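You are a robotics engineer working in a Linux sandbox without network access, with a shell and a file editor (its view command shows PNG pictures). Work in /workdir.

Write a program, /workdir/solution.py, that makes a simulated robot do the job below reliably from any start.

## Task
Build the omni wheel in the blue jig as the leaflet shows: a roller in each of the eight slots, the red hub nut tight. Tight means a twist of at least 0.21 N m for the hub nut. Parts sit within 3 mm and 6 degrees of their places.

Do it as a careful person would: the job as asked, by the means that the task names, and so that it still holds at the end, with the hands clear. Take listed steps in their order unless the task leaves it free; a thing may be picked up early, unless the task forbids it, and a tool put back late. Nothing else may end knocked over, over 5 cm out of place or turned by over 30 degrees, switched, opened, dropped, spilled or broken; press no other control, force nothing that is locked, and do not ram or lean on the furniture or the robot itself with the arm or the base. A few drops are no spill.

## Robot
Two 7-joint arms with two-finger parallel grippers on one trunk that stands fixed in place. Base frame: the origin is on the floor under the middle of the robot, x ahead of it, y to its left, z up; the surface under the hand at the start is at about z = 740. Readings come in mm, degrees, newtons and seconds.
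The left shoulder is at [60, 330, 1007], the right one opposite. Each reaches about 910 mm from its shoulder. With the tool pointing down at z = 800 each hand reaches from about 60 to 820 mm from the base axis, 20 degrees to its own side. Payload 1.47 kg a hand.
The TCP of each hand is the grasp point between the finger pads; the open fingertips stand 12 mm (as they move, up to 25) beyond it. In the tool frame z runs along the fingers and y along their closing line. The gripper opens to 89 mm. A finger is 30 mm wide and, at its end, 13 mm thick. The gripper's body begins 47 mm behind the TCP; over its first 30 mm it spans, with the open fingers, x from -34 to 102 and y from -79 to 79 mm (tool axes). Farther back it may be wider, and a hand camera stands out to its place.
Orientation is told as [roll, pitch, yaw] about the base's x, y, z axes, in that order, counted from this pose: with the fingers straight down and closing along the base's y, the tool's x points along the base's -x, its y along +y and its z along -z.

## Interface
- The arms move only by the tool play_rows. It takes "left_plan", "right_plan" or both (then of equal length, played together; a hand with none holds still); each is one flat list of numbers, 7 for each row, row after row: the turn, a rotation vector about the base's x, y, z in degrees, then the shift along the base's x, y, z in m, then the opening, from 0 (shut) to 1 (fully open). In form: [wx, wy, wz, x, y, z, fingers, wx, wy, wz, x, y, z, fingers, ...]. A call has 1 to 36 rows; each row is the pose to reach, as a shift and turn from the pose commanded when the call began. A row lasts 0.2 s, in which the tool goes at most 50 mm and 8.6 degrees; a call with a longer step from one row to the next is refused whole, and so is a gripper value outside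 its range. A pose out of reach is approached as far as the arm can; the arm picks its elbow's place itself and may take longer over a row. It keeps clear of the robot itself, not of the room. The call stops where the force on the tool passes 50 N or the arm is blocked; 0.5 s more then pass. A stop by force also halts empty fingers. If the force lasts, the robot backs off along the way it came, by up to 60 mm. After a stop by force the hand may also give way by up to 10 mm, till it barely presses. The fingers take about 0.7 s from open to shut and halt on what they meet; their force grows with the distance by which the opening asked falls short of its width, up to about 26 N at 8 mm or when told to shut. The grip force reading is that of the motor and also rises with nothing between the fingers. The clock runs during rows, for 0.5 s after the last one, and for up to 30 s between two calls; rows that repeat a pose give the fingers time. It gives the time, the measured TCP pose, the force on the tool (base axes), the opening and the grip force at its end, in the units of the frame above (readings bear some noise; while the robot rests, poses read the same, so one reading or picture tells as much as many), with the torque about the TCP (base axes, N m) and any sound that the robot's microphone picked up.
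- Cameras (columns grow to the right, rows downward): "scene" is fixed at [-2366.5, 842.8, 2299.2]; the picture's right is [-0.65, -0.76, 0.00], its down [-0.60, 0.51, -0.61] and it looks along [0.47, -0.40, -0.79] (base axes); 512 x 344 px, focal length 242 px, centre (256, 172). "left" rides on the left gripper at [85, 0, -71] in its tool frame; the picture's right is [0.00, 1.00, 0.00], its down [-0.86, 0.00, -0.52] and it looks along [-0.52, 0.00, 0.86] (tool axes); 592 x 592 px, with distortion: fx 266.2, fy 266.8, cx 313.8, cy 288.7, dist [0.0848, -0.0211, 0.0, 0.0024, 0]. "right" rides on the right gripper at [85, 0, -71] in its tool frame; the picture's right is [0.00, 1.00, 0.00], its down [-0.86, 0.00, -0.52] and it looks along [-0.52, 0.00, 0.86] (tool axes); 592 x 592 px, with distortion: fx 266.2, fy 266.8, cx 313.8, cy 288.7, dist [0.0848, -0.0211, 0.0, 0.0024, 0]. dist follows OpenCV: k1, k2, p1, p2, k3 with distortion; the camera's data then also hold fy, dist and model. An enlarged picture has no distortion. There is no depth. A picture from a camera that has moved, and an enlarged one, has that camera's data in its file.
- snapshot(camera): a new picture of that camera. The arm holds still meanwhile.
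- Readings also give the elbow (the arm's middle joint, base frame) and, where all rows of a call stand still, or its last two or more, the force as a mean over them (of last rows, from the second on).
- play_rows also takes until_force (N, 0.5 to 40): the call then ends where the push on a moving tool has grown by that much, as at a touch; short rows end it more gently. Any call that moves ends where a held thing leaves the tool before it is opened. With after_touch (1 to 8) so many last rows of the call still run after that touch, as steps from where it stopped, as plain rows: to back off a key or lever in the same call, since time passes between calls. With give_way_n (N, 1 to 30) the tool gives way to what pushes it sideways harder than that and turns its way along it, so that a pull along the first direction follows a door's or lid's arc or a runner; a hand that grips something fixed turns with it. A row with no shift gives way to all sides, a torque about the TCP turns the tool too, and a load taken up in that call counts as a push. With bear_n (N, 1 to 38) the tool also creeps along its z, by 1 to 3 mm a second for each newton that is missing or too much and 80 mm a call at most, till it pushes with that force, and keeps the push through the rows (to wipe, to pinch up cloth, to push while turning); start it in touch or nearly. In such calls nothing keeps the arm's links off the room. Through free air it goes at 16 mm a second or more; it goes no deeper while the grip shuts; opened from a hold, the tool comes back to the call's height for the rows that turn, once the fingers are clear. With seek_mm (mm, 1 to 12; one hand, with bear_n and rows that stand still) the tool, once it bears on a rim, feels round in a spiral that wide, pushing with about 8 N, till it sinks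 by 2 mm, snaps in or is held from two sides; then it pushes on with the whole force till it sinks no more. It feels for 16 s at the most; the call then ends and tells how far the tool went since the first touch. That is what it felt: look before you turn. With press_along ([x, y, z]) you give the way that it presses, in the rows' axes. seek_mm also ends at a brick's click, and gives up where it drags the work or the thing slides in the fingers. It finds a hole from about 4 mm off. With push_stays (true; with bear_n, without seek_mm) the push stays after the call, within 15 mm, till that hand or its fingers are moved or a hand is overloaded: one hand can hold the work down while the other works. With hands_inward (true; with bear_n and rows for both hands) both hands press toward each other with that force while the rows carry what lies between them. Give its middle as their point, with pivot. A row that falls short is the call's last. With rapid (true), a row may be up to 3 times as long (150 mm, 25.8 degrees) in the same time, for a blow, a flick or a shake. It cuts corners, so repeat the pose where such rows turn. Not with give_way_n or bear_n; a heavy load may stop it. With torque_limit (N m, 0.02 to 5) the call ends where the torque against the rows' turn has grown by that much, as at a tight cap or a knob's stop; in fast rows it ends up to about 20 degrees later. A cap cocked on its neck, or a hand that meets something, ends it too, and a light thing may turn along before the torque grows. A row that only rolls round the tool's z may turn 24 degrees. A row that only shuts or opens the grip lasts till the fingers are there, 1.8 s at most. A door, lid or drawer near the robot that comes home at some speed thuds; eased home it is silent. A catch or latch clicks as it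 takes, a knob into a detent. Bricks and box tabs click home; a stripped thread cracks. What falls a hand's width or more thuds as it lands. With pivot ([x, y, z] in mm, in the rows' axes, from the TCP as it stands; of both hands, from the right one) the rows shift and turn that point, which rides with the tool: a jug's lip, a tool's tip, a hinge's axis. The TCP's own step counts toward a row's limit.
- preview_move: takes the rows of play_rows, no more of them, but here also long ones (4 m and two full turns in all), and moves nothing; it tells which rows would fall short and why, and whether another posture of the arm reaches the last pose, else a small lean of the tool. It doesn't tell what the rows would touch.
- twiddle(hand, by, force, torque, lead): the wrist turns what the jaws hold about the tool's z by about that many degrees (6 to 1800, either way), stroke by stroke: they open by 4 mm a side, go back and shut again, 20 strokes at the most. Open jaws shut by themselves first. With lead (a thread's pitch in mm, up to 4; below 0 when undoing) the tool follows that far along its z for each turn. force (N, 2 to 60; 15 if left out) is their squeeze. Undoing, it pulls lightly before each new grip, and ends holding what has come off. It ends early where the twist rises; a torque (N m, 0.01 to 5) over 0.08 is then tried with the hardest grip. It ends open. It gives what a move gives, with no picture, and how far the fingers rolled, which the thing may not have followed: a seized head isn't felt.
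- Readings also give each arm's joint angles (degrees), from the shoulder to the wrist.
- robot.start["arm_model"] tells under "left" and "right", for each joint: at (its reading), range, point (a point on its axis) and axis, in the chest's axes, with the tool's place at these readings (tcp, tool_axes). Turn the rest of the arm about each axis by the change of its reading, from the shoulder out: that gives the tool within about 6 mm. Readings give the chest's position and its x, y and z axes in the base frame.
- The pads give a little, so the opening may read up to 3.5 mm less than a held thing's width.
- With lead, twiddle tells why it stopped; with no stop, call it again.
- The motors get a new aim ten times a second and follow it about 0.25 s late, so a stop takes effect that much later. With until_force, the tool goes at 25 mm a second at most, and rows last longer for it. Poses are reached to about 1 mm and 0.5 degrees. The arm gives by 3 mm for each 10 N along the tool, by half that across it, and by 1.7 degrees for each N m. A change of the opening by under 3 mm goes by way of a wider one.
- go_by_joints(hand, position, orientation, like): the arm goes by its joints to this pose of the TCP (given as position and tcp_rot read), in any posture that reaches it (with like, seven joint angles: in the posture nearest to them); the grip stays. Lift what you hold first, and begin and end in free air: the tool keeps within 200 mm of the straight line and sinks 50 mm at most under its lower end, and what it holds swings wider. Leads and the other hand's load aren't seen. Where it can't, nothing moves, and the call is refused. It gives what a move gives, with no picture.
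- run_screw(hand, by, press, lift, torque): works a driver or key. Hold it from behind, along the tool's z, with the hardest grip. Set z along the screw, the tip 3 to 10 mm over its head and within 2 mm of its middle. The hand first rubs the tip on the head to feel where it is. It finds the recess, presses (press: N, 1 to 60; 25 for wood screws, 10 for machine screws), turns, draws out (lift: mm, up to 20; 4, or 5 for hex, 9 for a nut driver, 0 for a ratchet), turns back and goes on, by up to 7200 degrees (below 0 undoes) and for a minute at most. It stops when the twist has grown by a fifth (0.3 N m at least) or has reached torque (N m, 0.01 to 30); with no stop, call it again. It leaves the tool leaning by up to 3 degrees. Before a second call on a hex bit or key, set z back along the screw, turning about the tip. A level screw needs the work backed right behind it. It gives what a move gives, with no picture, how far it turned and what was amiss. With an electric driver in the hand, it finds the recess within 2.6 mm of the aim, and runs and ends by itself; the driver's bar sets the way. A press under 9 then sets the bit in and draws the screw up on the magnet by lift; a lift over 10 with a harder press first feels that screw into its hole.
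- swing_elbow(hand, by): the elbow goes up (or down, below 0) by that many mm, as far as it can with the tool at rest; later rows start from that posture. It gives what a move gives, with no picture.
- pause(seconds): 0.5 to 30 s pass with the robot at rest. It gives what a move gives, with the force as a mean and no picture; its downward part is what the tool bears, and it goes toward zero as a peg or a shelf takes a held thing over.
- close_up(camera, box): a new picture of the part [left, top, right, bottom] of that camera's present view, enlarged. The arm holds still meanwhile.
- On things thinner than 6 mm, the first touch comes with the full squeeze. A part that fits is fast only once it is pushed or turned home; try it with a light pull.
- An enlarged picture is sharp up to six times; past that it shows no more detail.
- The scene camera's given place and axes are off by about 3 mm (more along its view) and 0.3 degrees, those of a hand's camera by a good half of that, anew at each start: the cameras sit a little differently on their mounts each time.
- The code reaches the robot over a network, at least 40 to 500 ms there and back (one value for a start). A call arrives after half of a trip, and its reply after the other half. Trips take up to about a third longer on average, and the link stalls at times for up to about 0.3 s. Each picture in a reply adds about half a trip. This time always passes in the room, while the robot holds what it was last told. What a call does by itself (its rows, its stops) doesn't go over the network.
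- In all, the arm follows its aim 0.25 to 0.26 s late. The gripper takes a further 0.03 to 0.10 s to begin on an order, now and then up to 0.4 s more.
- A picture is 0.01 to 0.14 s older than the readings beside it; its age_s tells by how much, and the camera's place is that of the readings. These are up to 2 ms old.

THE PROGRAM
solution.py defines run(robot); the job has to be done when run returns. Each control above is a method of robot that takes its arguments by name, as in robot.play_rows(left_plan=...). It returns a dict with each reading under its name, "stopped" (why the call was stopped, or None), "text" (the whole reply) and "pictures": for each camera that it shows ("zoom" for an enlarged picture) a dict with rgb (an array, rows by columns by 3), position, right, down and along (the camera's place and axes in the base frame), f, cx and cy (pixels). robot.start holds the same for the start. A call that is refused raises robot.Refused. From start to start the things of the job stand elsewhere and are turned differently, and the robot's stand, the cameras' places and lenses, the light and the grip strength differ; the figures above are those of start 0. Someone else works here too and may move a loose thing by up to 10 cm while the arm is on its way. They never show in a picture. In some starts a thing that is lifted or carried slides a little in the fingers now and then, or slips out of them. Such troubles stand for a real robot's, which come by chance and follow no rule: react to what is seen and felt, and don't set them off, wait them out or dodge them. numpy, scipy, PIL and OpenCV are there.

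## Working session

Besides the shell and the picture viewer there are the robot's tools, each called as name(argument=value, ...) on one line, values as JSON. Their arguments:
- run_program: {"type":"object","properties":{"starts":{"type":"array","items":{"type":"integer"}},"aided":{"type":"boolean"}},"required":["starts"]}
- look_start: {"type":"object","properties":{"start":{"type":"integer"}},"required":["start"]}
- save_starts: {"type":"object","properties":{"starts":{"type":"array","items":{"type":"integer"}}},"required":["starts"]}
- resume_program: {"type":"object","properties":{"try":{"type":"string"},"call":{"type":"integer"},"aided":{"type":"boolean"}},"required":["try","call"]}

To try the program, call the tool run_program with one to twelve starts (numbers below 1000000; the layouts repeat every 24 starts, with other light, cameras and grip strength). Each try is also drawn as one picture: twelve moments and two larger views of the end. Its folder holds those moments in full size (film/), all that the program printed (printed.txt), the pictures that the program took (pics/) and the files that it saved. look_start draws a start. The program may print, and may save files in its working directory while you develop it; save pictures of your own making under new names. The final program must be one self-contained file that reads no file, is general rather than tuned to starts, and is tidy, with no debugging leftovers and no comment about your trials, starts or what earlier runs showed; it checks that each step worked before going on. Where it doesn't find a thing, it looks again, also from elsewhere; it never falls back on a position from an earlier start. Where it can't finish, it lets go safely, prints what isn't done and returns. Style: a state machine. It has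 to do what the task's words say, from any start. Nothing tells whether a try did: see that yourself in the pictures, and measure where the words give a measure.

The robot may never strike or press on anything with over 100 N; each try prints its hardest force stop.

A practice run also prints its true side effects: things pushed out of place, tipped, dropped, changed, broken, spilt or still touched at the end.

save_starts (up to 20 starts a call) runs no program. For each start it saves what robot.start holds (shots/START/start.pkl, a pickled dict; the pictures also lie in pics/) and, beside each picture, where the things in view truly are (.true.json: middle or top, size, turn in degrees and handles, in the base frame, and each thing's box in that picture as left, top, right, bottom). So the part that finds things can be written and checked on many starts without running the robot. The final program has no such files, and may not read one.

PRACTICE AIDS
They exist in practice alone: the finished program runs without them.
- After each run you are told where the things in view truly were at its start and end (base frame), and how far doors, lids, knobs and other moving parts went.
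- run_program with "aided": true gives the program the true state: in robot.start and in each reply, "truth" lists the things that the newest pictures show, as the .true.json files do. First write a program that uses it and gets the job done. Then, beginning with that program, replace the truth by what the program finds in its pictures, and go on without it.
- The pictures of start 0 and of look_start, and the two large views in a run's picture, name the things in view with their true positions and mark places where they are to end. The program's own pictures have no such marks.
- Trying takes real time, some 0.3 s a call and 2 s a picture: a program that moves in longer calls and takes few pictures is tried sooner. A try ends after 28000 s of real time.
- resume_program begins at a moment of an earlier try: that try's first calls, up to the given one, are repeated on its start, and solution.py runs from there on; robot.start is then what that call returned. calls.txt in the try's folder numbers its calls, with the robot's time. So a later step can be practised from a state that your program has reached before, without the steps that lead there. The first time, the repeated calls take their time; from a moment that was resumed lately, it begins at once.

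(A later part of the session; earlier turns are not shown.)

```bash
cd /workdir && ls dev && cat dev/mk.sh && wc -l dev/p*.py && cat dev/p1_geometry.py dev/p2_vision.py
```

```text
base.py
dbg.py
ed.py
geo.py
layouts.pkl
lg.sh
mk.sh
mont.py
p1_geometry.py
p2_vision.py
p3_find.py
p4_hand.py
p5_bench.py
p6_job.py
t.py
#!/bin/bash
cd /workdir; cat dev/p[1-6]*.py dev/dbg.py "$@" > solution.py; python -c "import ast;ast.parse(open('/workdir/solution.py').read())"
  340 dev/p1_geometry.py
  171 dev/p2_vision.py
  148 dev/p3_find.py
  354 dev/p4_hand.py
  257 dev/p5_bench.py
  496 dev/p6_job.py
 1766 total
"""Builds the omni wheel in its jig: lower plate, eight rollers, upper plate, hub nut.

Lengths are in mm and angles in degrees. A pose is [x, y, z, roll, pitch, yaw] in the base
frame. A hand's own frame equals the base frame when its fingers point straight down: the
camera then sits towards -x and the fingers close along y.
"""
import enum
import functools
import itertools

import cv2
import numpy as np
from scipy.ndimage import gaussian_filter1d, maximum_filter, maximum_filter1d, uniform_filter1d
from scipy.spatial.transform import Rotation

TABLE = 740.0

JIG_TOP, JIG_HALF, POCKET_HALF, BOARD_TOP, BOARD_HALF = 34.0, 19.0, 12.54, 8.0, 62.0
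PLATE_R, SLOT_HALF, SLOT_ROOT = 49.85, 6.0, 26.85
AXLE_R, AXLE_DROP, NOTCH_HALF, NOTCH_END = 42.0, 2.0, 2.44, 11.3
FOOT, LOWER_TOP, STUD_TOP = 11.3, 23.0, 52.0
UPPER_TOP, HUB_TOP, HUB_R, HUB_BORE = 6.0, 16.0, 15.5, 8.3
NUT_TOP, NUT_R, NUT_BORE = 13.0, 15.4, 6.4
TYRE_RING, TYRE_TUBE, DRUM_R, DRUM_HALF, PIN_R, PIN_HALF = 10.85, 3.0, 10.9, 5.0, 1.6, 10.5
RACK_HALF, RACK_SIDE, RACK_BASE = 92.0, 26.0, 5.0
RAIL_IN, RAIL_OUT, RAIL_TOP, RACK_AXLE = 6.1, 11.8, 22.8, 21.0
RACK_SEATS = (-66.0, -22.0, 22.0, 66.0)
LEAFLET_HALF, LEAFLET_DEPTH, LEAFLET_TOP = 210.0, 193.0, 265.0


# ---------------------------------------------------------------- poses

def pose(x=0.0, y=0.0, z=0.0, roll=0.0, pitch=0.0, yaw=0.0):
    return np.array([x, y, z, roll, pitch, yaw], float)


def axes_of(p):
    """The rotation matrix of a pose."""
    a = np.radians(p[3:6])
    (cr, cp, cy), (sr, sp, sy) = np.cos(a), np.sin(a)
    return np.array([[cy * cp, cy * sp * sr - sy * cr, cy * sp * cr + sy * sr],
                     [sy * cp, sy * sp * sr + cy * cr, sy * sp * cr - cy * sr],
                     [-sp, cp * sr, cp * cr]])


def pose_of(position, axes):
    angles = [np.arctan2(axes[2, 1], axes[2, 2]), -np.arcsin(np.clip(axes[2, 0], -1, 1)),
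              np.arctan2(axes[1, 0], axes[0, 0])]
    return np.r_[position, np.degrees(angles)]


def to_base(p, points):
    return np.asarray(points, float) @ axes_of(p).T + p[:3]


def to_local(p, points):
    return (np.asarray(points, float) - p[:3]) @ axes_of(p)


def compose(a, b):
    return pose_of(to_base(a, b[:3]), axes_of(a) @ axes_of(b))


def inverse(p):
    return pose_of(to_local(p, np.zeros(3)), axes_of(p).T)


def raised(p, height):
    return p + pose(z=height)


def wrap(angle, period=360.0):
    return (angle + period / 2) % period - period / 2


def heading(angle):
    return np.array([np.cos(np.radians(angle)), np.sin(np.radians(angle)), 0.0])


def unit(vectors):
    return vectors / np.maximum(np.linalg.norm(vectors, axis=-1, keepdims=True), 1e-9)


def apart(a, b):
    """The distance of two places, seen from above."""
    return float(np.hypot(a[0] - b[0], a[1] - b[1]))


def tilt_of(p):
    return float(np.degrees(np.arccos(np.clip(axes_of(p)[2, 2], -1, 1))))


def turned(p, yaws):
    return [p + pose(yaw=yaw) for yaw in yaws]


def tipped_to(direction):
    """The least rotation that brings the vertical into a direction."""
    turn = np.cross([0, 0, 1], direction)
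    return Rotation.from_rotvec(unit(turn) * np.arctan2(np.linalg.norm(turn), direction[2])).as_matrix()


def lattice(*spans):
    return np.array(list(itertools.product(*spans)), float)


# ---------------------------------------------------------------- shapes of the parts

def line(a, b, step=1.5, margin=0.8):
    """Edge samples, as rows of point and tangent, along a straight edge."""
    a, b = np.array(a, float), np.array(b, float)
    length = np.linalg.norm(b - a)
    count = max(2, int((length - 2 * margin) / step) + 1)
    along = np.linspace(margin, length - margin, count)[:, None]
    return np.c_[a + along * unit(b - a), np.tile(unit(b - a), (count, 1))]


def arc(radius, z, count, start=0.0, end=360.0):
    t = np.radians(start + (np.arange(count) + 0.5) / count * (end - start))
    return np.c_[radius * np.cos(t), radius * np.sin(t), np.full(count, z),
                 -np.sin(t), np.cos(t), np.zeros(count)]


def repeated(edges, count):
    edges = np.vstack(edges)
    turns = [axes_of(pose(yaw=360.0 * k / count)).T for k in range(count)]
    return np.vstack([np.c_[edges[:, :3] @ t, edges[:, 3:] @ t] for t in turns])


def in_drum(points, radius, low, high):
    return ((np.hypot(points[..., 0], points[..., 1]) < radius - 0.3)
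            & (points[..., 2] > low + 0.3) & (points[..., 2] < high - 0.3))


def in_box(points, low, high):
    return np.all((points > np.add(low, 0.3)) & (points < np.subtract(high, 0.3)), axis=-1)


def in_spokes(points, low, high):
    radius = np.hypot(points[..., 0], points[..., 1])
    angle = wrap(np.arctan2(points[..., 1], points[..., 0]), np.pi / 4)
    in_slot = ((np.abs(radius * np.sin(angle)) < SLOT_HALF + 0.3)
               & (radius * np.cos(angle) > SLOT_ROOT - 0.3))
    return in_drum(points, PLATE_R, low, high) & ~in_slot


def spoke_edges(z, notched=False, step=2.5):
    mouth = np.sqrt(PLATE_R ** 2 - SLOT_HALF ** 2)
    gap = np.degrees(np.arcsin(SLOT_HALF / PLATE_R)) + 1
    edges = [arc(PLATE_R, z, int(25 / step), gap, 45 - gap),
             line([SLOT_ROOT, -SLOT_HALF, z], [SLOT_ROOT, SLOT_HALF, z], step)]
    near, far = AXLE_R - NOTCH_HALF, AXLE_R + NOTCH_HALF
    side = [(SLOT_ROOT, SLOT_HALF), (mouth, SLOT_HALF)]
    if notched:
        side[1:1] = [(near, SLOT_HALF), (near, NOTCH_END), (far, NOTCH_END), (far, SLOT_HALF)]
    for sign in (1, -1):
        edges += [line([a[0], sign * a[1], z], [b[0], sign * b[1], z], step, 1.0)
                  for a, b in zip(side, side[1:])]
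    return repeated(edges, 8)


class Shape:
    """What a camera can see of a thing: its edges, and its body, which hides other edges.

    The origin of an upright thing is the middle of its underside; top is the height of its main
    face. It looks the same after a turn by its period. The fingers meet it at grip_width, with
    their tips at grip_height.
    """
    name = ""
    radius, top, height, period = 50.0, 0.0, 0.0, 360.0
    grip_width, grip_height = 0.0, 0.0

    def edges(self, eye):
        raise NotImplementedError

    def contains(self, points):
        raise NotImplementedError


class Jig(Shape):
    name = "jig"
    radius, top, height, period = 27.0, JIG_TOP, JIG_TOP, 90.0

    def edges(self, eye):
        return repeated([line([h, -h, JIG_TOP], [h, h, JIG_TOP], margin=2.0)
                         for h in (JIG_HALF, POCKET_HALF)], 4)

    def contains(self, points):
        return (in_box(points, [-JIG_HALF, -JIG_HALF, 0], [JIG_HALF, JIG_HALF, JIG_TOP])
                | in_box(points, [-BOARD_HALF, -BOARD_HALF, 0], [BOARD_HALF, BOARD_HALF, BOARD_TOP]))


class LowerPlate(Shape):
    name = "lower plate"
    radius, top, height, period = PLATE_R, LOWER_TOP, STUD_TOP, 45.0
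    grip_width, grip_height = 16.0, LOWER_TOP + 3.0

    def edges(self, eye):
        return np.vstack([spoke_edges(LOWER_TOP, notched=True), spoke_edges(FOOT, step=5.0)])

    def contains(self, points):
        return (in_spokes(points, FOOT, LOWER_TOP) | in_drum(points, 9.0, FOOT, LOWER_TOP + 15)
                | in_drum(points, 7.0, FOOT, STUD_TOP + 1))


class UpperPlate(Shape):
    name = "upper plate"
    radius, top, height, period = PLATE_R, UPPER_TOP, HUB_TOP, 45.0
    grip_width, grip_height = 32.0, UPPER_TOP + 2.2

    def edges(self, eye):
        return np.vstack([spoke_edges(UPPER_TOP), spoke_edges(0.0, step=5.0),
                          arc(HUB_R, HUB_TOP, 40), arc(HUB_BORE, HUB_TOP, 32)])

    def contains(self, points):
        return in_spokes(points, 0, UPPER_TOP) | in_drum(points, HUB_R, 0, HUB_TOP)


class Nut(Shape):
    name = "hub nut"
    radius, top, height, period = NUT_R + 1, NUT_TOP, NUT_TOP, 30.0
    grip_width, grip_height = 31.5, 2.8

    def edges(self, eye):
        t = np.radians(np.arange(0, 360, 3.0))
        r = NUT_R + 0.55 * np.cos(12 * t)
        rim = np.c_[r * np.cos(t), r * np.sin(t), np.zeros(len(t))]
        rim = np.c_[rim, unit(np.roll(rim, -1, 0) - np.roll(rim, 1, 0))]
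        return np.vstack([rim + pose(z=NUT_TOP), rim[::3] + pose(z=2.0), arc(NUT_BORE, NUT_TOP, 40)])

    def contains(self, points):
        bore = np.hypot(points[..., 0], points[..., 1]) < NUT_BORE + 0.3
        return in_drum(points, NUT_R - 0.5, 0, NUT_TOP) & ~bore


class Roller(Shape):
    """The origin is its middle, and the axle runs along y."""
    name = "roller"
    radius = height = TYRE_RING + TYRE_TUBE
    period = 180.0
    grip_width = 2 * DRUM_HALF

    def edges(self, eye):
        t = np.radians(np.arange(0, 360, 6.0))
        out = np.c_[np.cos(t), np.zeros(len(t)), np.sin(t)]
        along = np.c_[-np.sin(t), np.zeros(len(t)), np.cos(t)]
        edges = [self.tyre_outline(eye)]
        for sign in (1, -1):
            edges.append(np.c_[out * DRUM_R + [0, sign * (TYRE_TUBE - 0.05), 0], along])
            edges.append(np.c_[out * (DRUM_R - 0.6) + [0, sign * DRUM_HALF, 0], along][::2])
        return np.vstack(edges)

    @staticmethod
    def tyre_outline(eye):
        """Where sight lines graze the tyre, found as the extreme of its tube's spheres."""
        sight = unit(np.asarray(eye, float))
        u = unit(np.cross(sight, [0.01, 1, 0.02]))
        t = np.radians(np.arange(0, 360, 4.0))[:, None]
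        normal = np.cos(t) * u + np.sin(t) * np.cross(sight, u)
        tangent = np.cross(sight, normal)
        points = np.zeros_like(normal)
        for _ in range(3):
            grazing = np.cross(tangent, unit(eye - points))
            grazing *= np.sign(np.sum(grazing * normal, axis=1, keepdims=True))
            points = TYRE_RING * unit(grazing * [1, 0, 1]) + TYRE_TUBE * unit(grazing)
        return np.c_[points, tangent][np.hypot(points[:, 0], points[:, 2]) > DRUM_R + 0.5]

    def contains(self, points):
        radius, side = np.hypot(points[..., 0], points[..., 2]), np.abs(points[..., 1])
        return ((np.hypot(radius - TYRE_RING, side) < TYRE_TUBE - 0.3)
                | ((radius < DRUM_R - 0.7) & (side < DRUM_HALF - 0.3))
                | ((radius < PIN_R - 0.3) & (side < PIN_HALF)))


class Rack(Shape):
    """The rails run along x."""
    name = "rack"
    radius, top, height, period = RACK_HALF, RAIL_TOP, RAIL_TOP, 180.0

    def edges(self, eye):
        ends = [-RACK_HALF] + [s + d for s in RACK_SEATS for d in (-2.6, 2.6)] + [RACK_HALF]
        edges = [line([-RACK_HALF, RACK_SIDE, RACK_BASE], [RACK_HALF, RACK_SIDE, RACK_BASE], 4.0),
                 line([RACK_HALF, -RACK_SIDE, RACK_BASE], [RACK_HALF, RACK_SIDE, RACK_BASE], 2.0),
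                 line([-RACK_HALF, RACK_SIDE, 0], [RACK_HALF, RACK_SIDE, 0], 8.0)]
        edges += [line([x, RAIL_IN, RAIL_TOP], [x, RAIL_OUT, RAIL_TOP]) for x in ends]
        edges += [line([a, y, RAIL_TOP], [b, y, RAIL_TOP], 3.0)
                  for a, b in zip(ends[::2], ends[1::2]) for y in (RAIL_IN, RAIL_OUT)]
        return repeated(edges, 2)

    def contains(self, points):
        folded = np.abs(points) * [1, 1, 0] + points * [0, 0, 1]
        notch = (np.abs(wrap(points[..., 0] - RACK_SEATS[0], 44.0)) < 2.9) & (points[..., 2] > RACK_AXLE - 2)
        return (in_box(folded, [-1, -1, 0], [RACK_HALF, RACK_SIDE, RACK_BASE])
                | (in_box(folded, [-1, RAIL_IN, 0], [RACK_HALF, RAIL_OUT, RAIL_TOP]) & ~notch))


def finger_length(width):
    """How far the fingertips stand beyond the TCP; the fingers swing on 55 mm links."""
    return np.sqrt(55.0 ** 2 - ((width - 18.0) / 2) ** 2) - 29.7


class Fingers(Shape):
    """A hand as far as it stands in its own camera's way."""

    def __init__(self, width):
        self.width = width

    def contains(self, points):
        folded = np.abs(points) * [0, 1, 0] + points * [1, 0, 1]
        inner, tip = self.width / 2 - 0.5, -finger_length(self.width) - 1.5
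        return (in_box(folded, [-17, inner, tip], [17, inner + 16, 50])
                | in_box(folded, [-17, inner, tip + 36], [17, inner + 36, 70])
                | in_box(folded, [-36, -1, 44], [36, 56, 90]))


@functools.cache
def finger_points(width):
    """Points that fill both fingers at an opening, in the hand's frame."""
    tip, across = -finger_length(width), np.linspace(-15, 15, 11)
    one = np.vstack([lattice(across, width / 2 + np.linspace(0, 13, 5), tip + np.arange(0, 40, 6)),
                     lattice(across[::2], width / 2 + np.array([22, 29, 36]), [tip + 36])])
    return np.vstack([one, one * [1, -1, 1]])


BODY_POINTS = np.vstack([lattice(np.linspace(-34, 34, 5), np.linspace(-53, 53, 7), [47]),
                         lattice([-34, 34], [-53, 53], [120, 200]), lattice([-8, 8], [-89, -70, 70, 89], [44, 92]),
                         lattice([58], [-17, 17], [80, 125]), lattice([-55, -75, -95], [-15, 15], [64]),
                         lattice([-113], [-15, 15], [88])])

JIG, LOWER, UPPER, NUT, ROLLER, RACK = Jig(), LowerPlate(), UpperPlate(), Nut(), Roller(), Rack()


def rack_seat(rack, index):
    return compose(rack, pose(x=RACK_SEATS[index], z=RACK_AXLE))


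def wheel_seat(lower, slot):
    """The pose of a roller that rests in a slot; its x points away from the hub."""
    return compose(lower, pose(*(AXLE_R * heading(45.0 * slot))[:2], LOWER_TOP - AXLE_DROP, yaw=45.0 * slot))


# ---------------------------------------------------------------- measuring in pictures

class View:
    """A picture with its camera's place, corrected by the error of the camera's mount."""

    def __init__(self, picture, mount=np.zeros(6), blockers=()):
        self.rgb = np.asarray(picture["rgb"], np.float32)
        u, _, vt = np.linalg.svd(np.c_[picture["right"], picture["down"], picture["along"]])
        self.given_axes, self.given_eye = u @ vt, np.array(picture["position"], float)
        self.focal = np.array([picture["f"], picture.get("fy", picture["f"])])
        self.centre = np.array([picture["cx"], picture["cy"]]) - 0.5
        self.distortion = picture.get("dist")
        self.blockers = list(blockers)
        self.set_mount(mount)

    def set_mount(self, mount):
        self.eye = self.given_eye + self.given_axes @ mount[:3]
        self.axes = self.given_axes @ axes_of(mount)

    def project(self, points):
        local = (np.asarray(points, float) - self.eye) @ self.axes
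        depth = np.maximum(local[..., 2], 1e-3)
        x, y = np.clip(local[..., 0] / depth, -9, 9), np.clip(local[..., 1] / depth, -9, 9)
        if self.distortion is not None:
            k1, k2, p1, p2, k3 = self.distortion
            r2 = np.minimum(x * x + y * y, 3.0)
            gain = 1 + r2 * (k1 + r2 * (k2 + r2 * k3))
            x, y = (x * gain + 2 * p1 * x * y + p2 * (r2 + 2 * x * x),
                    y * gain + p1 * (r2 + 2 * y * y) + 2 * p2 * x * y)
        return np.stack([x, y], -1) * self.focal + self.centre

    def pixels_per_mm(self, point):
        return self.focal[0] / max((point[:3] - self.eye) @ self.axes[:, 2], 1.0)

    def in_frame(self, pixels, margin=3):
        size = np.array(self.rgb.shape[1::-1])
        return np.all((pixels > margin) & (pixels < size - 1 - margin), axis=-1)

    def sees(self, points, blockers=()):
        """Which points are in the picture with no body between them and the camera."""
        offsets = self.eye - points
        lengths = np.linalg.norm(offsets, axis=1)[:, None]
        steps = np.c_[np.tile(np.arange(0.7, 45, 0.7), (len(points), 1)),
                      np.maximum(lengths - np.arange(40, 150, 2.0), 0.7)]
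        samples = points[:, None] + steps[..., None] * (offsets / lengths)[:, None]
        free = self.in_frame(self.project(points))
        for shape, p in self.blockers + list(blockers):
            free[free] = ~shape.contains(to_local(p, samples[free])).any(axis=1)
        return free

    def colours(self, points):
        return sample(self.rgb, self.project(points))


def sample(image, pixels):
    grid = np.asarray(pixels, np.float32)
    rows = grid.reshape(-1, grid.shape[-2], 2)
    values = cv2.remap(image, rows[..., 0], rows[..., 1], cv2.INTER_LINEAR, borderMode=cv2.BORDER_REPLICATE)
    return values.reshape(grid.shape[:-1] + image.shape[2:])


def visible_edges(view, shape, p, blockers=()):
    edges = shape.edges(to_local(p, view.eye))
    return edges[view.sees(to_base(p, edges[:, :3]), [(shape, p)] + list(blockers))]


def edge_pixels(view, edges, p):
    """Where edge samples fall in the picture, and the directions across them there."""
    pixels = view.project(to_base(p, edges[:, :3]))
    along = unit(view.project(to_base(p, edges[:, :3] + 0.2 * edges[:, 3:])) - pixels)
    return pixels, along[:, ::-1] * [1, -1]


def trace_edges(view, edges, p, reach):
    """Finds the strongest colour step near each edge sample; reach is in mm."""
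    pixels, across = edge_pixels(view, edges, p)
    reach = max(1.5, reach * view.pixels_per_mm(p))
    steps = np.arange(-np.ceil(reach) - 2, np.ceil(reach) + 2.1, 0.5)
    grid = pixels[:, None] + steps[None, :, None] * across[:, None]
    along = (across[:, ::-1] * [-1, 1])[:, None]
    profile = np.mean([sample(view.rgb, grid + k * along) for k in (-1.5, 0, 1.5)], axis=0)
    slope = np.linalg.norm(gaussian_filter1d(profile, 1.6, axis=1, order=1), axis=2)
    slope /= gaussian_filter1d(profile.mean(axis=2), 3.0, axis=1) + 25
    peaks = (slope >= np.roll(slope, 1, 1)) & (slope >= np.roll(slope, -1, 1)) & (np.abs(steps) <= reach)
    merit = peaks * np.sqrt(slope) * np.exp(-(steps / reach) ** 2)
    rows, best = np.arange(len(edges)), np.clip(merit.argmax(axis=1), 1, len(steps) - 2)
    before, peak, after = (slope[rows, best + k] for k in (-1, 0, 1))
    shift = steps[best] + 0.25 * np.clip((before - after) / np.minimum(before - 2 * peak + after, -1e-9), -1, 1)
    weight = np.clip(peak / 0.02 - 0.4, 0, 1) * (merit.max(axis=1) > 0)
    return pixels + shift[:, None] * across, across, weight


def edge_misses(view, edges, p, traced):
    """The distances, in mm, of edge samples from the colour steps traced for them."""
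    pixels, across, _ = traced
    gaps = view.project(to_base(p, edges[:, :3])) - pixels
    return np.sum(gaps * across, axis=1) / view.pixels_per_mm(p)


def solve(misses, weights, values, prior, spread, scale):
    """Robust least squares: small misses, with the values held near the prior by its spread."""
    spread = np.maximum(spread, 1e-4)
    for _ in range(4):
        miss = misses(values)
        slopes = np.array([(misses(values + 0.01 * e) - miss) / 0.01 for e in np.eye(len(values))]).T
        weight = weights / (1 + (miss / scale) ** 2) / 0.4 ** 2
        values = values - np.linalg.solve((slopes.T * weight) @ slopes + np.diag(spread ** -2.0),
                                          (slopes.T * weight) @ miss + (values - prior) / spread ** 2)
    return values


def fit(view, shape, guess, spread, blockers=(), reaches=(1.6, 1.0, 0.6)):
    """Fits a shape's edges to the picture. Returns its pose and the share of edges that match."""
    p = np.array(guess, float)
    for reach in reaches:
        edges = visible_edges(view, shape, p, blockers)
        if len(edges) < 12:
            return p, 0.0
        traced = trace_edges(view, edges, p, reach)
        p = solve(lambda q: edge_misses(view, edges, q, traced), traced[2], p, guess, np.array(spread), reach / 3)
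    near = np.abs(edge_misses(view, edges, p, traced)) < max(0.25, 0.6 / view.pixels_per_mm(p))
    return p, float(np.mean(near * traced[2]))


def search(view, shape, guesses, shifts, blockers=(), blur=0.5):
    """The pose, among all guesses moved by all shifts, with the best edges."""
    sigma = max(0.7, blur * view.pixels_per_mm(guesses[0]))
    smooth = cv2.GaussianBlur(view.rgb, (0, 0), sigma)
    smooth = np.log(smooth + 25)
    gx, gy = np.gradient(smooth, axis=1), np.gradient(smooth, axis=0)
    tensor = np.dstack([(gx * gx).sum(2), (gx * gy).sum(2), (gy * gy).sum(2)]) * np.float32(sigma ** 2)
    best, best_score = guesses[0], -1.0
    for p in guesses:
        edges = visible_edges(view, shape, p, blockers)
        if len(edges) < 12:
            continue
        edges = edges[::1 + len(edges) // 250]
        nx, ny = edge_pixels(view, edges, p)[1].T
        found = sample(tensor, view.project(to_base(p, edges[:, :3])[None] + shifts[:, None]))
        across = found[..., 0] * nx * nx + 2 * found[..., 1] * nx * ny + found[..., 2] * ny * ny
        strength = np.sqrt(np.maximum(2 * across - found[..., 0] - found[..., 2], 0))
        scores = np.mean(strength / (strength + 0.12), axis=1)
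        if scores.max() > best_score:
            best, best_score = p + pose(*shifts[scores.argmax()]), scores.max()
    return best


def grid_of(reach, step, first=(1, 0, 0), second=(0, 1, 0)):
    """Shifts that cover a square in the plane of two directions."""
    t = np.arange(-round(reach / step), round(reach / step) + 1) * step
    return (t[:, None, None] * np.array(first, float) + t[None, :, None] * np.array(second, float)).reshape(-1, 3)


def fit_mount(sightings, shape, guess, spread):
    """Fits a thing's pose and the error of the camera's mount to its poses as seen in several views."""
    data = []
    for view, p in sightings:
        edges = visible_edges(view, shape, p)
        data.append((view, edges, trace_edges(view, edges, p, 0.6)))

    def misses(values):
        for seen, _, _ in data:
            seen.set_mount(values[6:])
        return np.concatenate([edge_misses(seen, e, values[:6], traced) for seen, e, traced in data])

    weights = np.concatenate([traced[2] for _, _, traced in data])
    values = prior = np.r_[guess, np.zeros(6)]
    for scale in (5.0, 1.0, 0.3):
        values = solve(misses, weights, values, prior, np.r_[spread, 2.0, 2.0, 3.0, 0.25, 0.25, 0.25], scale)
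    return values[:6], values[6:], float(np.mean(weights * (np.abs(misses(values)) < 0.4)))
```

```bash
cd /workdir && cat dev/p3_find.py dev/p4_hand.py
```

```text
# ---------------------------------------------------------------- finding things on the bench

class BenchMap:
    """A picture redrawn as seen from above, at a height over the table; rows run along x."""
    STEP = 2.0
    X, Y = np.arange(470.0, 1010.0, STEP), np.arange(-720.0, 720.0, STEP)
    GRID = np.stack(np.meshgrid(X, Y, [0.0], indexing="ij"), -1)[:, :, 0]

    def __init__(self, view, height):
        self.view, self.z = view, TABLE + height
        self.points = self.GRID + [0, 0, self.z]
        coarse = self.points[2::5, 2::5]
        seen = view.sees(coarse.reshape(-1, 3)).reshape(coarse.shape[:2]).astype(np.uint8)
        self.valid = cv2.resize(cv2.erode(seen, np.ones((2, 2))), self.points.shape[1::-1],
                                interpolation=cv2.INTER_NEAREST) > 0
        self.rgb = view.colours(self.points) + 4
        bench = self.rgb[self.valid & (self.points[..., 0] > 500) & (self.points[..., 0] < 860)]
        if len(bench) < 50:
            bench = self.rgb.reshape(-1, 3)
        brightness = bench.sum(axis=1)
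        self.white = np.median(bench[brightness >= np.median(brightness)], axis=0)
        self.warm, self.red, self.light = tints(self.rgb, self.white)

    @classmethod
    def cells(cls, points):
        """The rows and columns under points."""
        steps = np.rint((np.asarray(points)[..., :2] - [cls.X[0], cls.Y[0]]) / cls.STEP).astype(int)
        return np.clip(steps[..., 0], 0, len(cls.X) - 1), np.clip(steps[..., 1], 0, len(cls.Y) - 1)

    @classmethod
    def window(cls, centre, half):
        """The rows and columns round a place."""
        (top, bottom), (left, right) = cls.cells([centre[:2] - half, centre[:2] + half])
        return slice(top, bottom + 1), slice(left, right + 1)

    def place(self, row, column, height):
        """Where the sight line through a cell is at a height over the table."""
        sight = np.array([self.X[0] + row * self.STEP, self.Y[0] + column * self.STEP, self.z]) - self.view.eye
        return self.view.eye + sight * (TABLE + height - self.view.eye[2]) / sight[2]

    def on_table(self, row, column, height, yaw=0.0):
        return pose(*self.place(row, column, height)[:2], TABLE, yaw=yaw)

    def kernel_grid(self, half):
        t = np.arange(-int(half / self.STEP), int(half / self.STEP) + 1) * self.STEP
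        return np.meshgrid(t, t, indexing="ij")

    def peaks(self, score, least, spacing):
        """The cells with the highest scores, best first and well apart."""
        score = np.where(self.valid, score, 0).astype(np.float32)
        found = []
        while score.max() > least and len(found) < 12:
            row, column = np.unravel_index(score.argmax(), score.shape)
            found.append((row, column))
            cv2.circle(score, (int(column), int(row)), int(spacing / self.STEP), 0, -1)
        return found

    def blobs(self, mask, smallest, largest):
        mask = cv2.morphologyEx((mask & self.valid).astype(np.uint8), cv2.MORPH_CLOSE, np.ones((3, 3)))
        _, _, stats, centres = cv2.connectedComponentsWithStats(mask)
        return [centre[::-1] for area, centre in zip(stats[1:, 4] * self.STEP ** 2, centres[1:])
                if smallest < area < largest]

    def jigs(self):
        return [self.on_table(*cell, 24.0) for cell in self.blobs(self.warm < -0.5, 900, 4200)]

    def nuts(self):
        mask = (self.red > 0.6) & (self.warm < 1.45 * self.red)
        return [self.on_table(*cell, NUT_TOP / 2) for cell in self.blobs(mask, 350, 1700)]

    def plates(self, shape):
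        """Tan discs with something else around them."""
        radius = np.hypot(*self.kernel_grid(64))
        inside, around = radius < PLATE_R - 3, (radius > PLATE_R + 5) & (radius < PLATE_R + 14)
        tan = (np.clip((self.warm - 0.12) / 0.15, 0, 1) * self.valid).astype(np.float32)
        score = cv2.filter2D(tan, -1, inside / inside.sum() - around / around.sum())
        return [self.on_table(*cell, shape.top - 4) for cell in self.peaks(score, 0.42, 70)]

    def racks(self):
        x, y = self.kernel_grid(112)
        wood = (np.clip((self.warm - 0.25) / 0.25, 0, 1) * self.valid).astype(np.float32)
        yaws, scores = np.arange(-180.0, 0.0, 3.0), []
        for yaw in yaws:
            c, s, _ = heading(yaw)
            along, across = np.abs(c * x + s * y), np.abs(c * y - s * x)
            inside = (along < RACK_HALF) & (across < RACK_SIDE)
            around = (along < RACK_HALF + 14) & (across < RACK_SIDE + 12) & ~inside
            scores.append(cv2.filter2D(wood, -1, inside / inside.sum() - around / around.sum()))
        best = np.argmax(scores, axis=0)
        return [self.on_table(*cell, 8.0, yaws[best[cell]]) for cell in self.peaks(np.max(scores, axis=0), 0.42, 60)]

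    def candidates(self, shape):
        finders = {JIG: self.jigs, NUT: self.nuts, RACK: self.racks}
        return finders[shape]() if shape in finders else self.plates(shape)

    def thin_lines(self):
        """How much each cell looks like part of a dark line along y between pale grounds."""
        sides = np.minimum(np.roll(self.light, 3, 0), np.roll(self.light, -3, 0))
        pale = (np.abs(np.roll(self.warm, 3, 0)) < 0.25) & (np.abs(np.roll(self.warm, -3, 0)) < 0.4)
        return np.clip((sides / self.light - 1.03) / 0.12, 0, 1) * (pale & (sides > 0.45) & self.valid)

    def bare(self):
        """Which cells show nothing but the table."""
        steep = cv2.morphologyEx(self.light, cv2.MORPH_GRADIENT, np.ones((3, 3))) > 0.16 * self.light
        return self.valid & (np.abs(self.warm) < 0.2) & (self.light > 0.4) & ~steep


def tints(rgb, white):
    """Warmth, redness and lightness of colours, measured against the table's white."""
    red, green, blue = np.moveaxis(np.log(rgb / white), -1, 0)
    return red - blue, red - green, rgb.sum(axis=-1) / white.sum()


def find_leaflet(maps):
    """The pose of the leaflet's front foot, with x pointing into the card; None if unseen."""
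    step, xs, ys = BenchMap.STEP, BenchMap.X, BenchMap.Y
    lines = maximum_filter1d(np.max([m.thin_lines() for m in maps], axis=0), 2, axis=0).astype(np.float32)
    found = []
    for yaw in np.arange(-35.0, 35.1, 0.5):
        slope = -np.tan(np.radians(yaw))
        rows, columns = np.meshgrid(np.arange(-150, len(xs) + 150), np.arange(len(ys)), indexing="ij")
        sheared = cv2.remap(lines, columns.astype(np.float32), (rows + slope * ys / step).astype(np.float32),
                            cv2.INTER_LINEAR)
        score = uniform_filter1d(sheared, int(2 * LEAFLET_HALF * heading(yaw)[0] / step), axis=1, mode="constant")
        for row in np.nonzero(score.max(axis=1) > 0.35)[0]:
            y = ys[score[row] >= score[row].max() - 0.01].mean()
            found.append((score[row].max(), xs[0] + rows[row, 0] * step + slope * y, y, yaw))
    found = [f for f in found if f[1] > 720]
    if not found:
        return None
    best = max(found)
    _, x, y, yaw = min((f for f in found if f[0] > 0.8 * best[0] and abs(f[3] - best[3]) < 1), key=lambda f: f[1])
    return pose(x, y, TABLE, yaw=yaw)


def tyre_darkness(view, roller, white, blockers=()):
    """The share of a roller's visible tread that is as dark and grey as rubber."""
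    t = np.radians(np.arange(0, 360, 8.0))
    out = np.c_[np.cos(t), np.zeros(len(t)), np.sin(t)]
    tread = out * (TYRE_RING + TYRE_TUBE)
    tread = to_base(roller, tread[np.sum(out * unit(to_local(roller, view.eye) - tread), axis=1) > 0.25])
    tread = tread[view.sees(tread, blockers)] if len(tread) else tread
    if len(tread) < 3:
        return 0.0
    warm, _, light = tints(view.colours(tread) + 4, white)
    return float(np.mean((np.abs(warm) < 0.3) & (light < 0.62)))


# ---------------------------------------------------------------- the arms

class Trouble(Exception):
    """A step did not work; the job takes stock and tries again."""


class Room:
    """What the hands must keep clear of: the leaflet, and the tops of the things on the bench."""
    UNKNOWN_TOP = TABLE + 50.0

    def __init__(self):
        self.leaflet = None
        self.tops = self.padded_tops = np.full(BenchMap.GRID.shape[:2], TABLE + JIG_TOP + STUD_TOP - FOOT)

    def set_tops(self, tops):
        self.tops, self.padded_tops = tops, maximum_filter(tops, 11)

    def highest(self, centre, radius):
        window = BenchMap.window(centre, radius)
        near = np.linalg.norm(BenchMap.GRID[window][..., :2] - centre[:2], axis=-1) <= radius
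        return self.tops[window][near].max(initial=self.UNKNOWN_TOP)

    def meets_leaflet(self, points, margin):
        if self.leaflet is None:
            return points[..., 0] > 860 + 0.3 * (points[..., 2] - TABLE) - margin
        x, y, z = np.moveaxis(to_local(self.leaflet, points), -1, 0)
        slope = np.arctan2(LEAFLET_TOP, LEAFLET_DEPTH / 2)
        return ((x * np.sin(slope) - z * np.cos(slope) > -margin)
                & (np.abs(y) < LEAFLET_HALF + 20 + margin) & (z < LEAFLET_TOP + margin))

    def hidden_by_leaflet(self, eye, point):
        return self.leaflet is not None and self.meets_leaflet(np.linspace(eye, point[:3], 80), 0.0).any()

    def near_leaflet(self, p, width, margin):
        tips = lattice([-15, 15], [-width / 2 - 13, width / 2 + 13], [-finger_length(width)])
        return self.meets_leaflet(to_base(p, np.vstack([tips, BODY_POINTS])), margin).any()

    def lets(self, p, width):
        """Whether a hand in this pose keeps off the leaflet, and its body over all other things."""
        body = to_base(p, BODY_POINTS)
        return np.all(body[:, 2] > self.padded_tops[BenchMap.cells(body)] + 4) and not self.near_leaflet(p, width, 12.0)

    def intrusion(self, p, width):
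        """How deep the fingers would reach into the table or into things; below 0 if they are clear."""
        points = to_base(p, finger_points(width))
        return np.max(self.tops[BenchMap.cells(points)] - points[:, 2])


class Load:
    """A part in the fingers, which grip it at a width; hold is its pose in the hand's frame."""

    def __init__(self, shape, hold, width):
        self.shape, self.hold, self.width = shape, hold, width

    def bottom(self, hand_pose):
        part = compose(hand_pose, self.hold)
        return part[2] - self.shape.radius * (1.0 if self.shape is ROLLER else np.sin(np.radians(tilt_of(part))))

    def level_pitch(self):
        """The pitch of the hand at which the load stands upright."""
        if self.shape is not ROLLER:
            x, _, z = axes_of(self.hold)[:, 2]
            return -np.degrees(np.arctan2(x, z))
        x, y, z = axes_of(self.hold)[:, 1]
        return 0.0 if abs(y) > 0.8 else wrap(np.degrees(np.arctan2(z, x)), 180.0)


class Hand:
    """One arm with its gripper and camera. Yaws count on through whole turns of the wrist."""
    OPEN = 89.0
    SPAN, WRIST_ASIDE, WRIST_BACK = 648.8, 76.0, 246.8
    EYE = np.array([-85.0, 0.0, 71.0])
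    EYE_AXES = (axes_of(pose(pitch=-31.17)) * [1, 1, -1])[:, [1, 0, 2]]
    CLEAR_HEIGHT = TABLE + 92.0
    POSTURE = [20.0, 0.0, 0.0, 100.0, 0.0, 70.0, -150.0]

    def __init__(self, robot, name, room):
        self.robot, self.name, self.room = robot, name, room
        self.side = 1 if name == "left" else -1
        self.shoulder = np.add(robot.start["arm_model"][name]["point"][0], robot.start["chest position"])
        self.lens = robot.start["pictures"][name]
        self.mount, self.jig = np.zeros(6), None
        self.offsets = []
        self.load = None
        self.read(robot.start)
        self.opening = min(self.OPEN, self.width + 0.5)
        self.rebase()
        self.view_of(self.lens)

    # ---- readings

    def read(self, reply):
        self.reply = reply
        self.width = reply[self.name + "_width"]
        self.force = np.array(reply[self.name + "_contact_force"])
        p = pose(*reply[self.name + "_position"], *reply[self.name + "_tcp_rot"])
        twist = reply[self.name + "_joint angles"][6] + 180
        p[5] += 360 * round((self.bearing(p) + self.side * twist - p[5]) / 360)
        self.pose = p

    def rebase(self):
        """Takes the measured pose as the one last commanded."""
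        self.aim, self.doubt = self.pose.copy(), 0.25

    # ---- reach

    def bearing(self, p):
        return np.degrees(np.arctan2(p[1] - self.shoulder[1], p[0] - self.shoulder[0]))

    def twist(self, p):
        """How far the wrist is from the end of its turn, from 0 to 360."""
        return (self.side * (p[5] - self.bearing(p))) % 360

    def wound(self, p):
        return np.r_[p[:5], self.bearing(p) + self.side * self.twist(p)]

    def slack(self, p):
        """How much farther the arm could stretch in this pose."""
        x, y, z = to_local(p, self.shoulder)
        return self.SPAN - np.hypot(np.hypot(x, y) - self.WRIST_ASIDE, z - self.WRIST_BACK)

    def can_take(self, p, width, slack=6.0):
        return self.slack(p) > slack and 20 < self.twist(p) < 340 and self.room.lets(p, width)

    # ---- moving

    def play(self, poses, **options):
        """Plays rows through the poses. Returns why the call was stopped, or None."""
        rows, start = [], axes_of(self.aim).T
        for p in poses:
            turn = Rotation.from_matrix(axes_of(p) @ start).as_rotvec(degrees=True)
            rows += [*turn, *(p[:3] - self.aim[:3]) / 1000, self.opening / self.OPEN]
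        reply = self.robot.play_rows(**{self.name + "_plan": [float(v) for v in rows]}, **options)
        self.doubt += (0.006 * np.abs(poses[-1] - self.aim).max()) ** 2
        self.read(reply)
        error = self.pose - poses[-1]
        error[3:] = wrap(error[3:])
        trace(self, poses[-1], error, reply, options)  # DBG
        if reply["stopped"] or "bear_n" in options or np.abs(error).max() > 3.5:
            self.rebase()
        else:
            trust = self.doubt / (self.doubt + 0.12)
            self.aim, self.doubt = poses[-1] + trust * error, self.doubt * (1 - trust) + 0.005
        return reply["stopped"]

    def follow(self, path, pace=36.0):
        """Runs along a path of poses in free air, easing in and out."""
        steps = np.abs(np.diff(path, axis=0))
        cost = np.maximum(np.linalg.norm(steps[:, :3], axis=1) / pace, steps[:, 3:].sum(axis=1) / 8.0)
        marks = np.r_[0, np.cumsum(cost + 1e-6)]
        legs = int(np.ceil(max(marks[-1] / 30, steps[:, 3:].sum() / 170, 1)))
        turned = np.r_[0, np.cumsum(cost / 30 + steps[:, 3:].sum(axis=1) / 170 + 1e-6)]
        while np.diff(np.interp(np.linspace(0, turned[-1], legs + 1), turned, marks)).max() > 30:
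            legs += 1
        ends = np.interp(np.linspace(0, turned[-1], legs + 1), turned, marks)
        for begin, end in zip(ends, ends[1:]):
            speeds = np.r_[0.5, np.ones(max(0, int(np.ceil(end - begin - 1.35)))), 0.6, 0.25, 0, 0]
            at = begin + (end - begin) * np.cumsum(speeds) / speeds.sum()
            poses = np.array([np.interp(at, marks, column) for column in path.T]).T
            stopped = self.play(poses)
            if stopped or np.abs(self.pose - poses[-1]).max() > 6:
                raise Trouble(f"the {self.name} arm did not get through: {stopped or 'it fell short'}")

    def near(self, p):
        """The same pose, with its yaw counted like the wrist's present one."""
        return np.r_[p[:5], self.aim[5] + wrap(p[5] - self.aim[5])]

    def move(self, goal, pace=36.0):
        self.follow(np.array([self.aim, self.near(goal)]), pace)

    def feel(self, goal, force=4.0, pace=2.5):
        """Moves slowly and stops at a touch. Returns whether something was touched."""
        goal = self.near(goal)
        span = max(np.linalg.norm(goal[:3] - self.aim[:3]) / pace, np.abs(goal[3:] - self.aim[3:]).sum() / 5)
        rows = np.linspace(self.aim, goal, min(33, int(span)) + 2)[1:]
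        return bool(self.play(np.r_[rows, rows[-1:]], until_force=force))

    def seek(self, force):
        """Bears down on a rim and feels round it for the hole."""
        self.play(np.array([self.aim] * 3), bear_n=force, seek_mm=3.0, press_along=[0.0, 0.0, -1.0])

    def lift_needed(self, p):
        """How far the hand must rise from a pose to pass over what is below; a load is carried low."""
        tips = to_base(p, finger_points(18.0))
        if self.load is None:
            return self.CLEAR_HEIGHT - tips[:, 2].min()
        part = compose(p, self.load.hold)
        return 7.0 + max(self.room.highest(to_base(p, [0, 0, -25]), 28.0) - tips[:, 2].min(),
                         self.room.highest(part, self.load.shape.radius + 6) - self.load.bottom(p))

    def travel(self, goal):
        """Goes up, over everything on the bench and down to the goal, round the leaflet."""
        goal = self.wound(goal)
        if apart(self.aim, goal) < 12 and np.abs(goal[3:] - self.aim[3:]).max() < 12:
            return self.follow(np.array([self.aim, goal]))
        way = np.linspace(self.aim, goal, 60)
        way[:, 2] += [max(0.0, self.lift_needed(p)) for p in way]
        inward = -np.array([heading(self.bearing(p)) for p in way])
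        radii = np.array([apart(p, self.shoulder) for p in way])
        way[:, :3] -= np.maximum(0, np.linspace(*np.minimum(radii[[0, -1]], 560), 60) - radii)[:, None] * inward
        back = np.zeros(len(way))
        for k in range(1, len(way) - 1):
            while back[k] < 200 and not self.passes(way[k] + pose(*back[k] * inward[k])):
                back[k] += 3
        ramp = np.minimum(1, np.minimum(np.arange(60), np.arange(60)[::-1]) / 5)
        way[:, :3] += np.maximum(back, uniform_filter1d(maximum_filter1d(back, 9), 7) * ramp)[:, None] * inward
        heights = way[:, 2] + [max(0.0, self.lift_needed(p)) for p in way]
        distances = np.linalg.norm(way[:, None, :2] - way[None, :, :2], axis=-1)
        way[:, 2] = np.max(heights - 0.7 * np.maximum(distances - 10, 0), axis=1)
        self.follow(np.vstack([self.aim, way, goal]), 30.0 if self.load else 36.0)

    def passes(self, p):
        return self.slack(p) > 4 and not self.room.near_leaflet(p, max(self.width, self.opening), 8.0)

    def take_posture(self, p):
        """Goes, high over the bench, to a pose with the elbow up and the wrist unwound."""
        try:
            self.read(self.robot.go_by_joints(hand=self.name, position=[float(v) for v in p[:3]],
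                                              orientation=[float(wrap(v)) for v in p[3:]], like=self.POSTURE))
            self.rebase()
        except self.robot.Refused:
            self.travel(p)

    def set_opening(self, width):
        self.opening = float(np.clip(width, 0, self.OPEN))
        self.play(np.array([self.aim] * 3))

    def rise(self, height):
        self.move(raised(self.aim, height), 20.0)

    def park(self):
        place = pose(*(self.shoulder + 560 * heading(38.0 * self.side))[:2], 1000.0)
        place[5] = self.bearing(place) + self.side * np.clip(self.twist(self.pose), 90, 270)
        if apart(self.pose, place) > 20:
            self.travel(place)
        self.settle()

    def settled(self):
        """Whether the arm is in its usual posture, with the upper arm forward and the elbow up."""
        swing, lean, roll = self.reply[self.name + "_joint angles"][:3]
        return -40 < swing < 95 and lean > 3 and abs(roll) < 65

    def settle(self):
        if not self.settled():
            self.take_posture(self.aim)

    # ---- gripping

    def holds(self):
        return self.load is not None and -5.5 < self.width - self.load.width < 2.5

    def take(self, load, grasp, height):
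        """Goes down to a grasp pose, slowly from a height, and shuts the fingers on a part."""
        part = compose(grasp, load.hold)
        self.move(raised(grasp, height), 12.0)
        if self.feel(grasp, 5.0, 4.0) and self.pose[2] > grasp[2] + 2.5:
            raise Trouble(f"the fingers met something on the way to the {load.shape.name}")
        self.load, load.hold = load, compose(inverse(self.pose), part)
        self.set_opening(0)
        if not self.holds():
            raise Trouble(f"the fingers did not close on the {load.shape.name}")

    def release(self, gap):
        """Opens the fingers by a gap on each side of the load."""
        self.set_opening(self.load.width + 2 * gap)
        self.load = None

    def measure_load(self, picture=None):
        """Finds in a picture how the load sits in the fingers, where it may have slid."""
        shape, hold = self.load.shape, self.load.hold
        if not self.holds():
            raise Trouble(f"the {shape.name} has left the fingers")
        top = to_base(compose(self.pose, hold), [0, 0, shape.top])
        view = self.own_view(picture or self.close_up(top, shape.radius + 12))
        spread = [1.5, 0.4, 1.5, 1.0, 2.0, 1.0] if shape is ROLLER else [2.0, 0.6, 2.0, 2.0, 2.0, 2.0]
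        found, quality = fit(view, shape, hold, spread, reaches=(2.5, 1.6, 1.0, 0.6))
        if quality < 0.75:
            tips = pose(z=5 - finger_length(self.load.width))
            spins = [pose()] if shape is ROLLER else turned(pose(), np.arange(-0.5, 0.5, 1 / 9) * shape.period)
            swung = [compose(compose(tips + pose(pitch=angle), hold - tips), spin)
                     for angle in np.arange(-18.0, 19.0, 3.0) for spin in spins]
            slides = lattice(np.arange(-10, 10.1, 1.0), [0], np.arange(-26 if shape is LOWER else -12, 6.1, 1.0))
            slid = fit(view, shape, search(view, shape, swung, slides, blur=0.7), spread)
            dbg('slid?', round(quality, 2), slid)  # DBG
            found, quality = max((found, quality), slid, key=lambda f: f[1])
        dbg('load', shape.name, hold, '->', found, round(quality, 2))  # DBG
        keep(view, [(shape, found)], 'load')  # DBG
        if quality < 0.4:
            raise Trouble(f"the {shape.name} cannot be made out in the fingers")
        self.load.hold = found

    # ---- looking

    def view_of(self, picture):
        blockers = [(Fingers(self.width), self.pose.copy())]
        if self.load is not None:
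            blockers.append((self.load.shape, compose(self.pose, self.load.hold)))
        self.offsets.append(picture["position"] - to_base(self.pose, self.EYE))
        return View({**picture, "position": picture["position"] - np.median(self.offsets, axis=0)}, self.mount, blockers)

    def own_view(self, picture):
        """A picture as seen in the hand's own frame."""
        place = dict(zip(("right", "down", "along"), self.EYE_AXES.T), position=self.EYE)
        return View({**picture, **place}, self.mount, [(Fingers(self.width), pose())])

    def snapshot(self):
        return self.view_of(self.robot.snapshot(camera=self.name)["pictures"][self.name])

    def close_up(self, point, half):
        """An enlarged picture that covers a ball around a point."""
        wide = self.own_view(self.lens)
        local = to_local(self.pose, point[:3])
        ring = wide.project(local + half * np.r_[wide.axes.T[:2], -wide.axes.T[:2]])
        size = wide.rgb.shape[0]
        edge = int(np.clip(np.ptp(ring, axis=0).max(), size / 6, size))
        left, top = np.clip(ring.mean(axis=0) - edge / 2, 0, size - edge).astype(int)
        box = [int(left), int(top), int(left + edge), int(top + edge)]
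        return self.robot.close_up(camera=self.name, box=box)["pictures"]["zoom"]

    def look(self, point, half):
        return self.view_of(self.close_up(point, half))

    def viewpoints(self, point, distance, slants=(6.0, 28.0)):
        """Poses from which the camera sees a point: for each yaw, the one that leans least."""
        found = []
        outward = self.bearing(point)
        for twist, slant in itertools.product(np.arange(30.0, 331.0, 30.0), slants):
            for lean in (0.0, 8.0, 16.0, 24.0, 32.0):
                axes = (Rotation.from_rotvec(-lean * heading(outward + 90), degrees=True).as_matrix()
                        @ axes_of(pose(yaw=outward + self.side * twist)))
                sight = np.array([np.sin(np.radians(slant)), 0, -np.cos(np.radians(slant))])
                p = pose_of(point[:3] - axes @ (self.EYE + distance * sight), axes)
                if p[2] > TABLE + 100 and self.can_take(p, self.opening, 10.0):
                    found.append(self.wound(p))
                    break
        return found

    def effort(self, p):
        """A rough measure of how long the way to a pose is."""
        way = self.wound(p) - self.aim
        return np.linalg.norm(way[:3]) / 36 + np.abs(way[3:]).sum() / 8

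    def look_down_on(self, point, distance=170.0):
        """Moves to where the camera sees a point from as nearly above as the arm allows."""
        def slant(p):
            eye = to_base(p, self.EYE)
            return np.degrees(np.arctan2(apart(eye, point), eye[2] - point[2]))

        options = self.viewpoints(point, distance) or self.viewpoints(point, distance + 90, (6.0, 28.0, 36.0))
        if not options:
            raise Trouble(f"the {self.name} hand cannot get a view of {np.round(point[:2])}")
        self.travel(min(options, key=lambda p: slant(p) + 0.7 * self.effort(p)))
```

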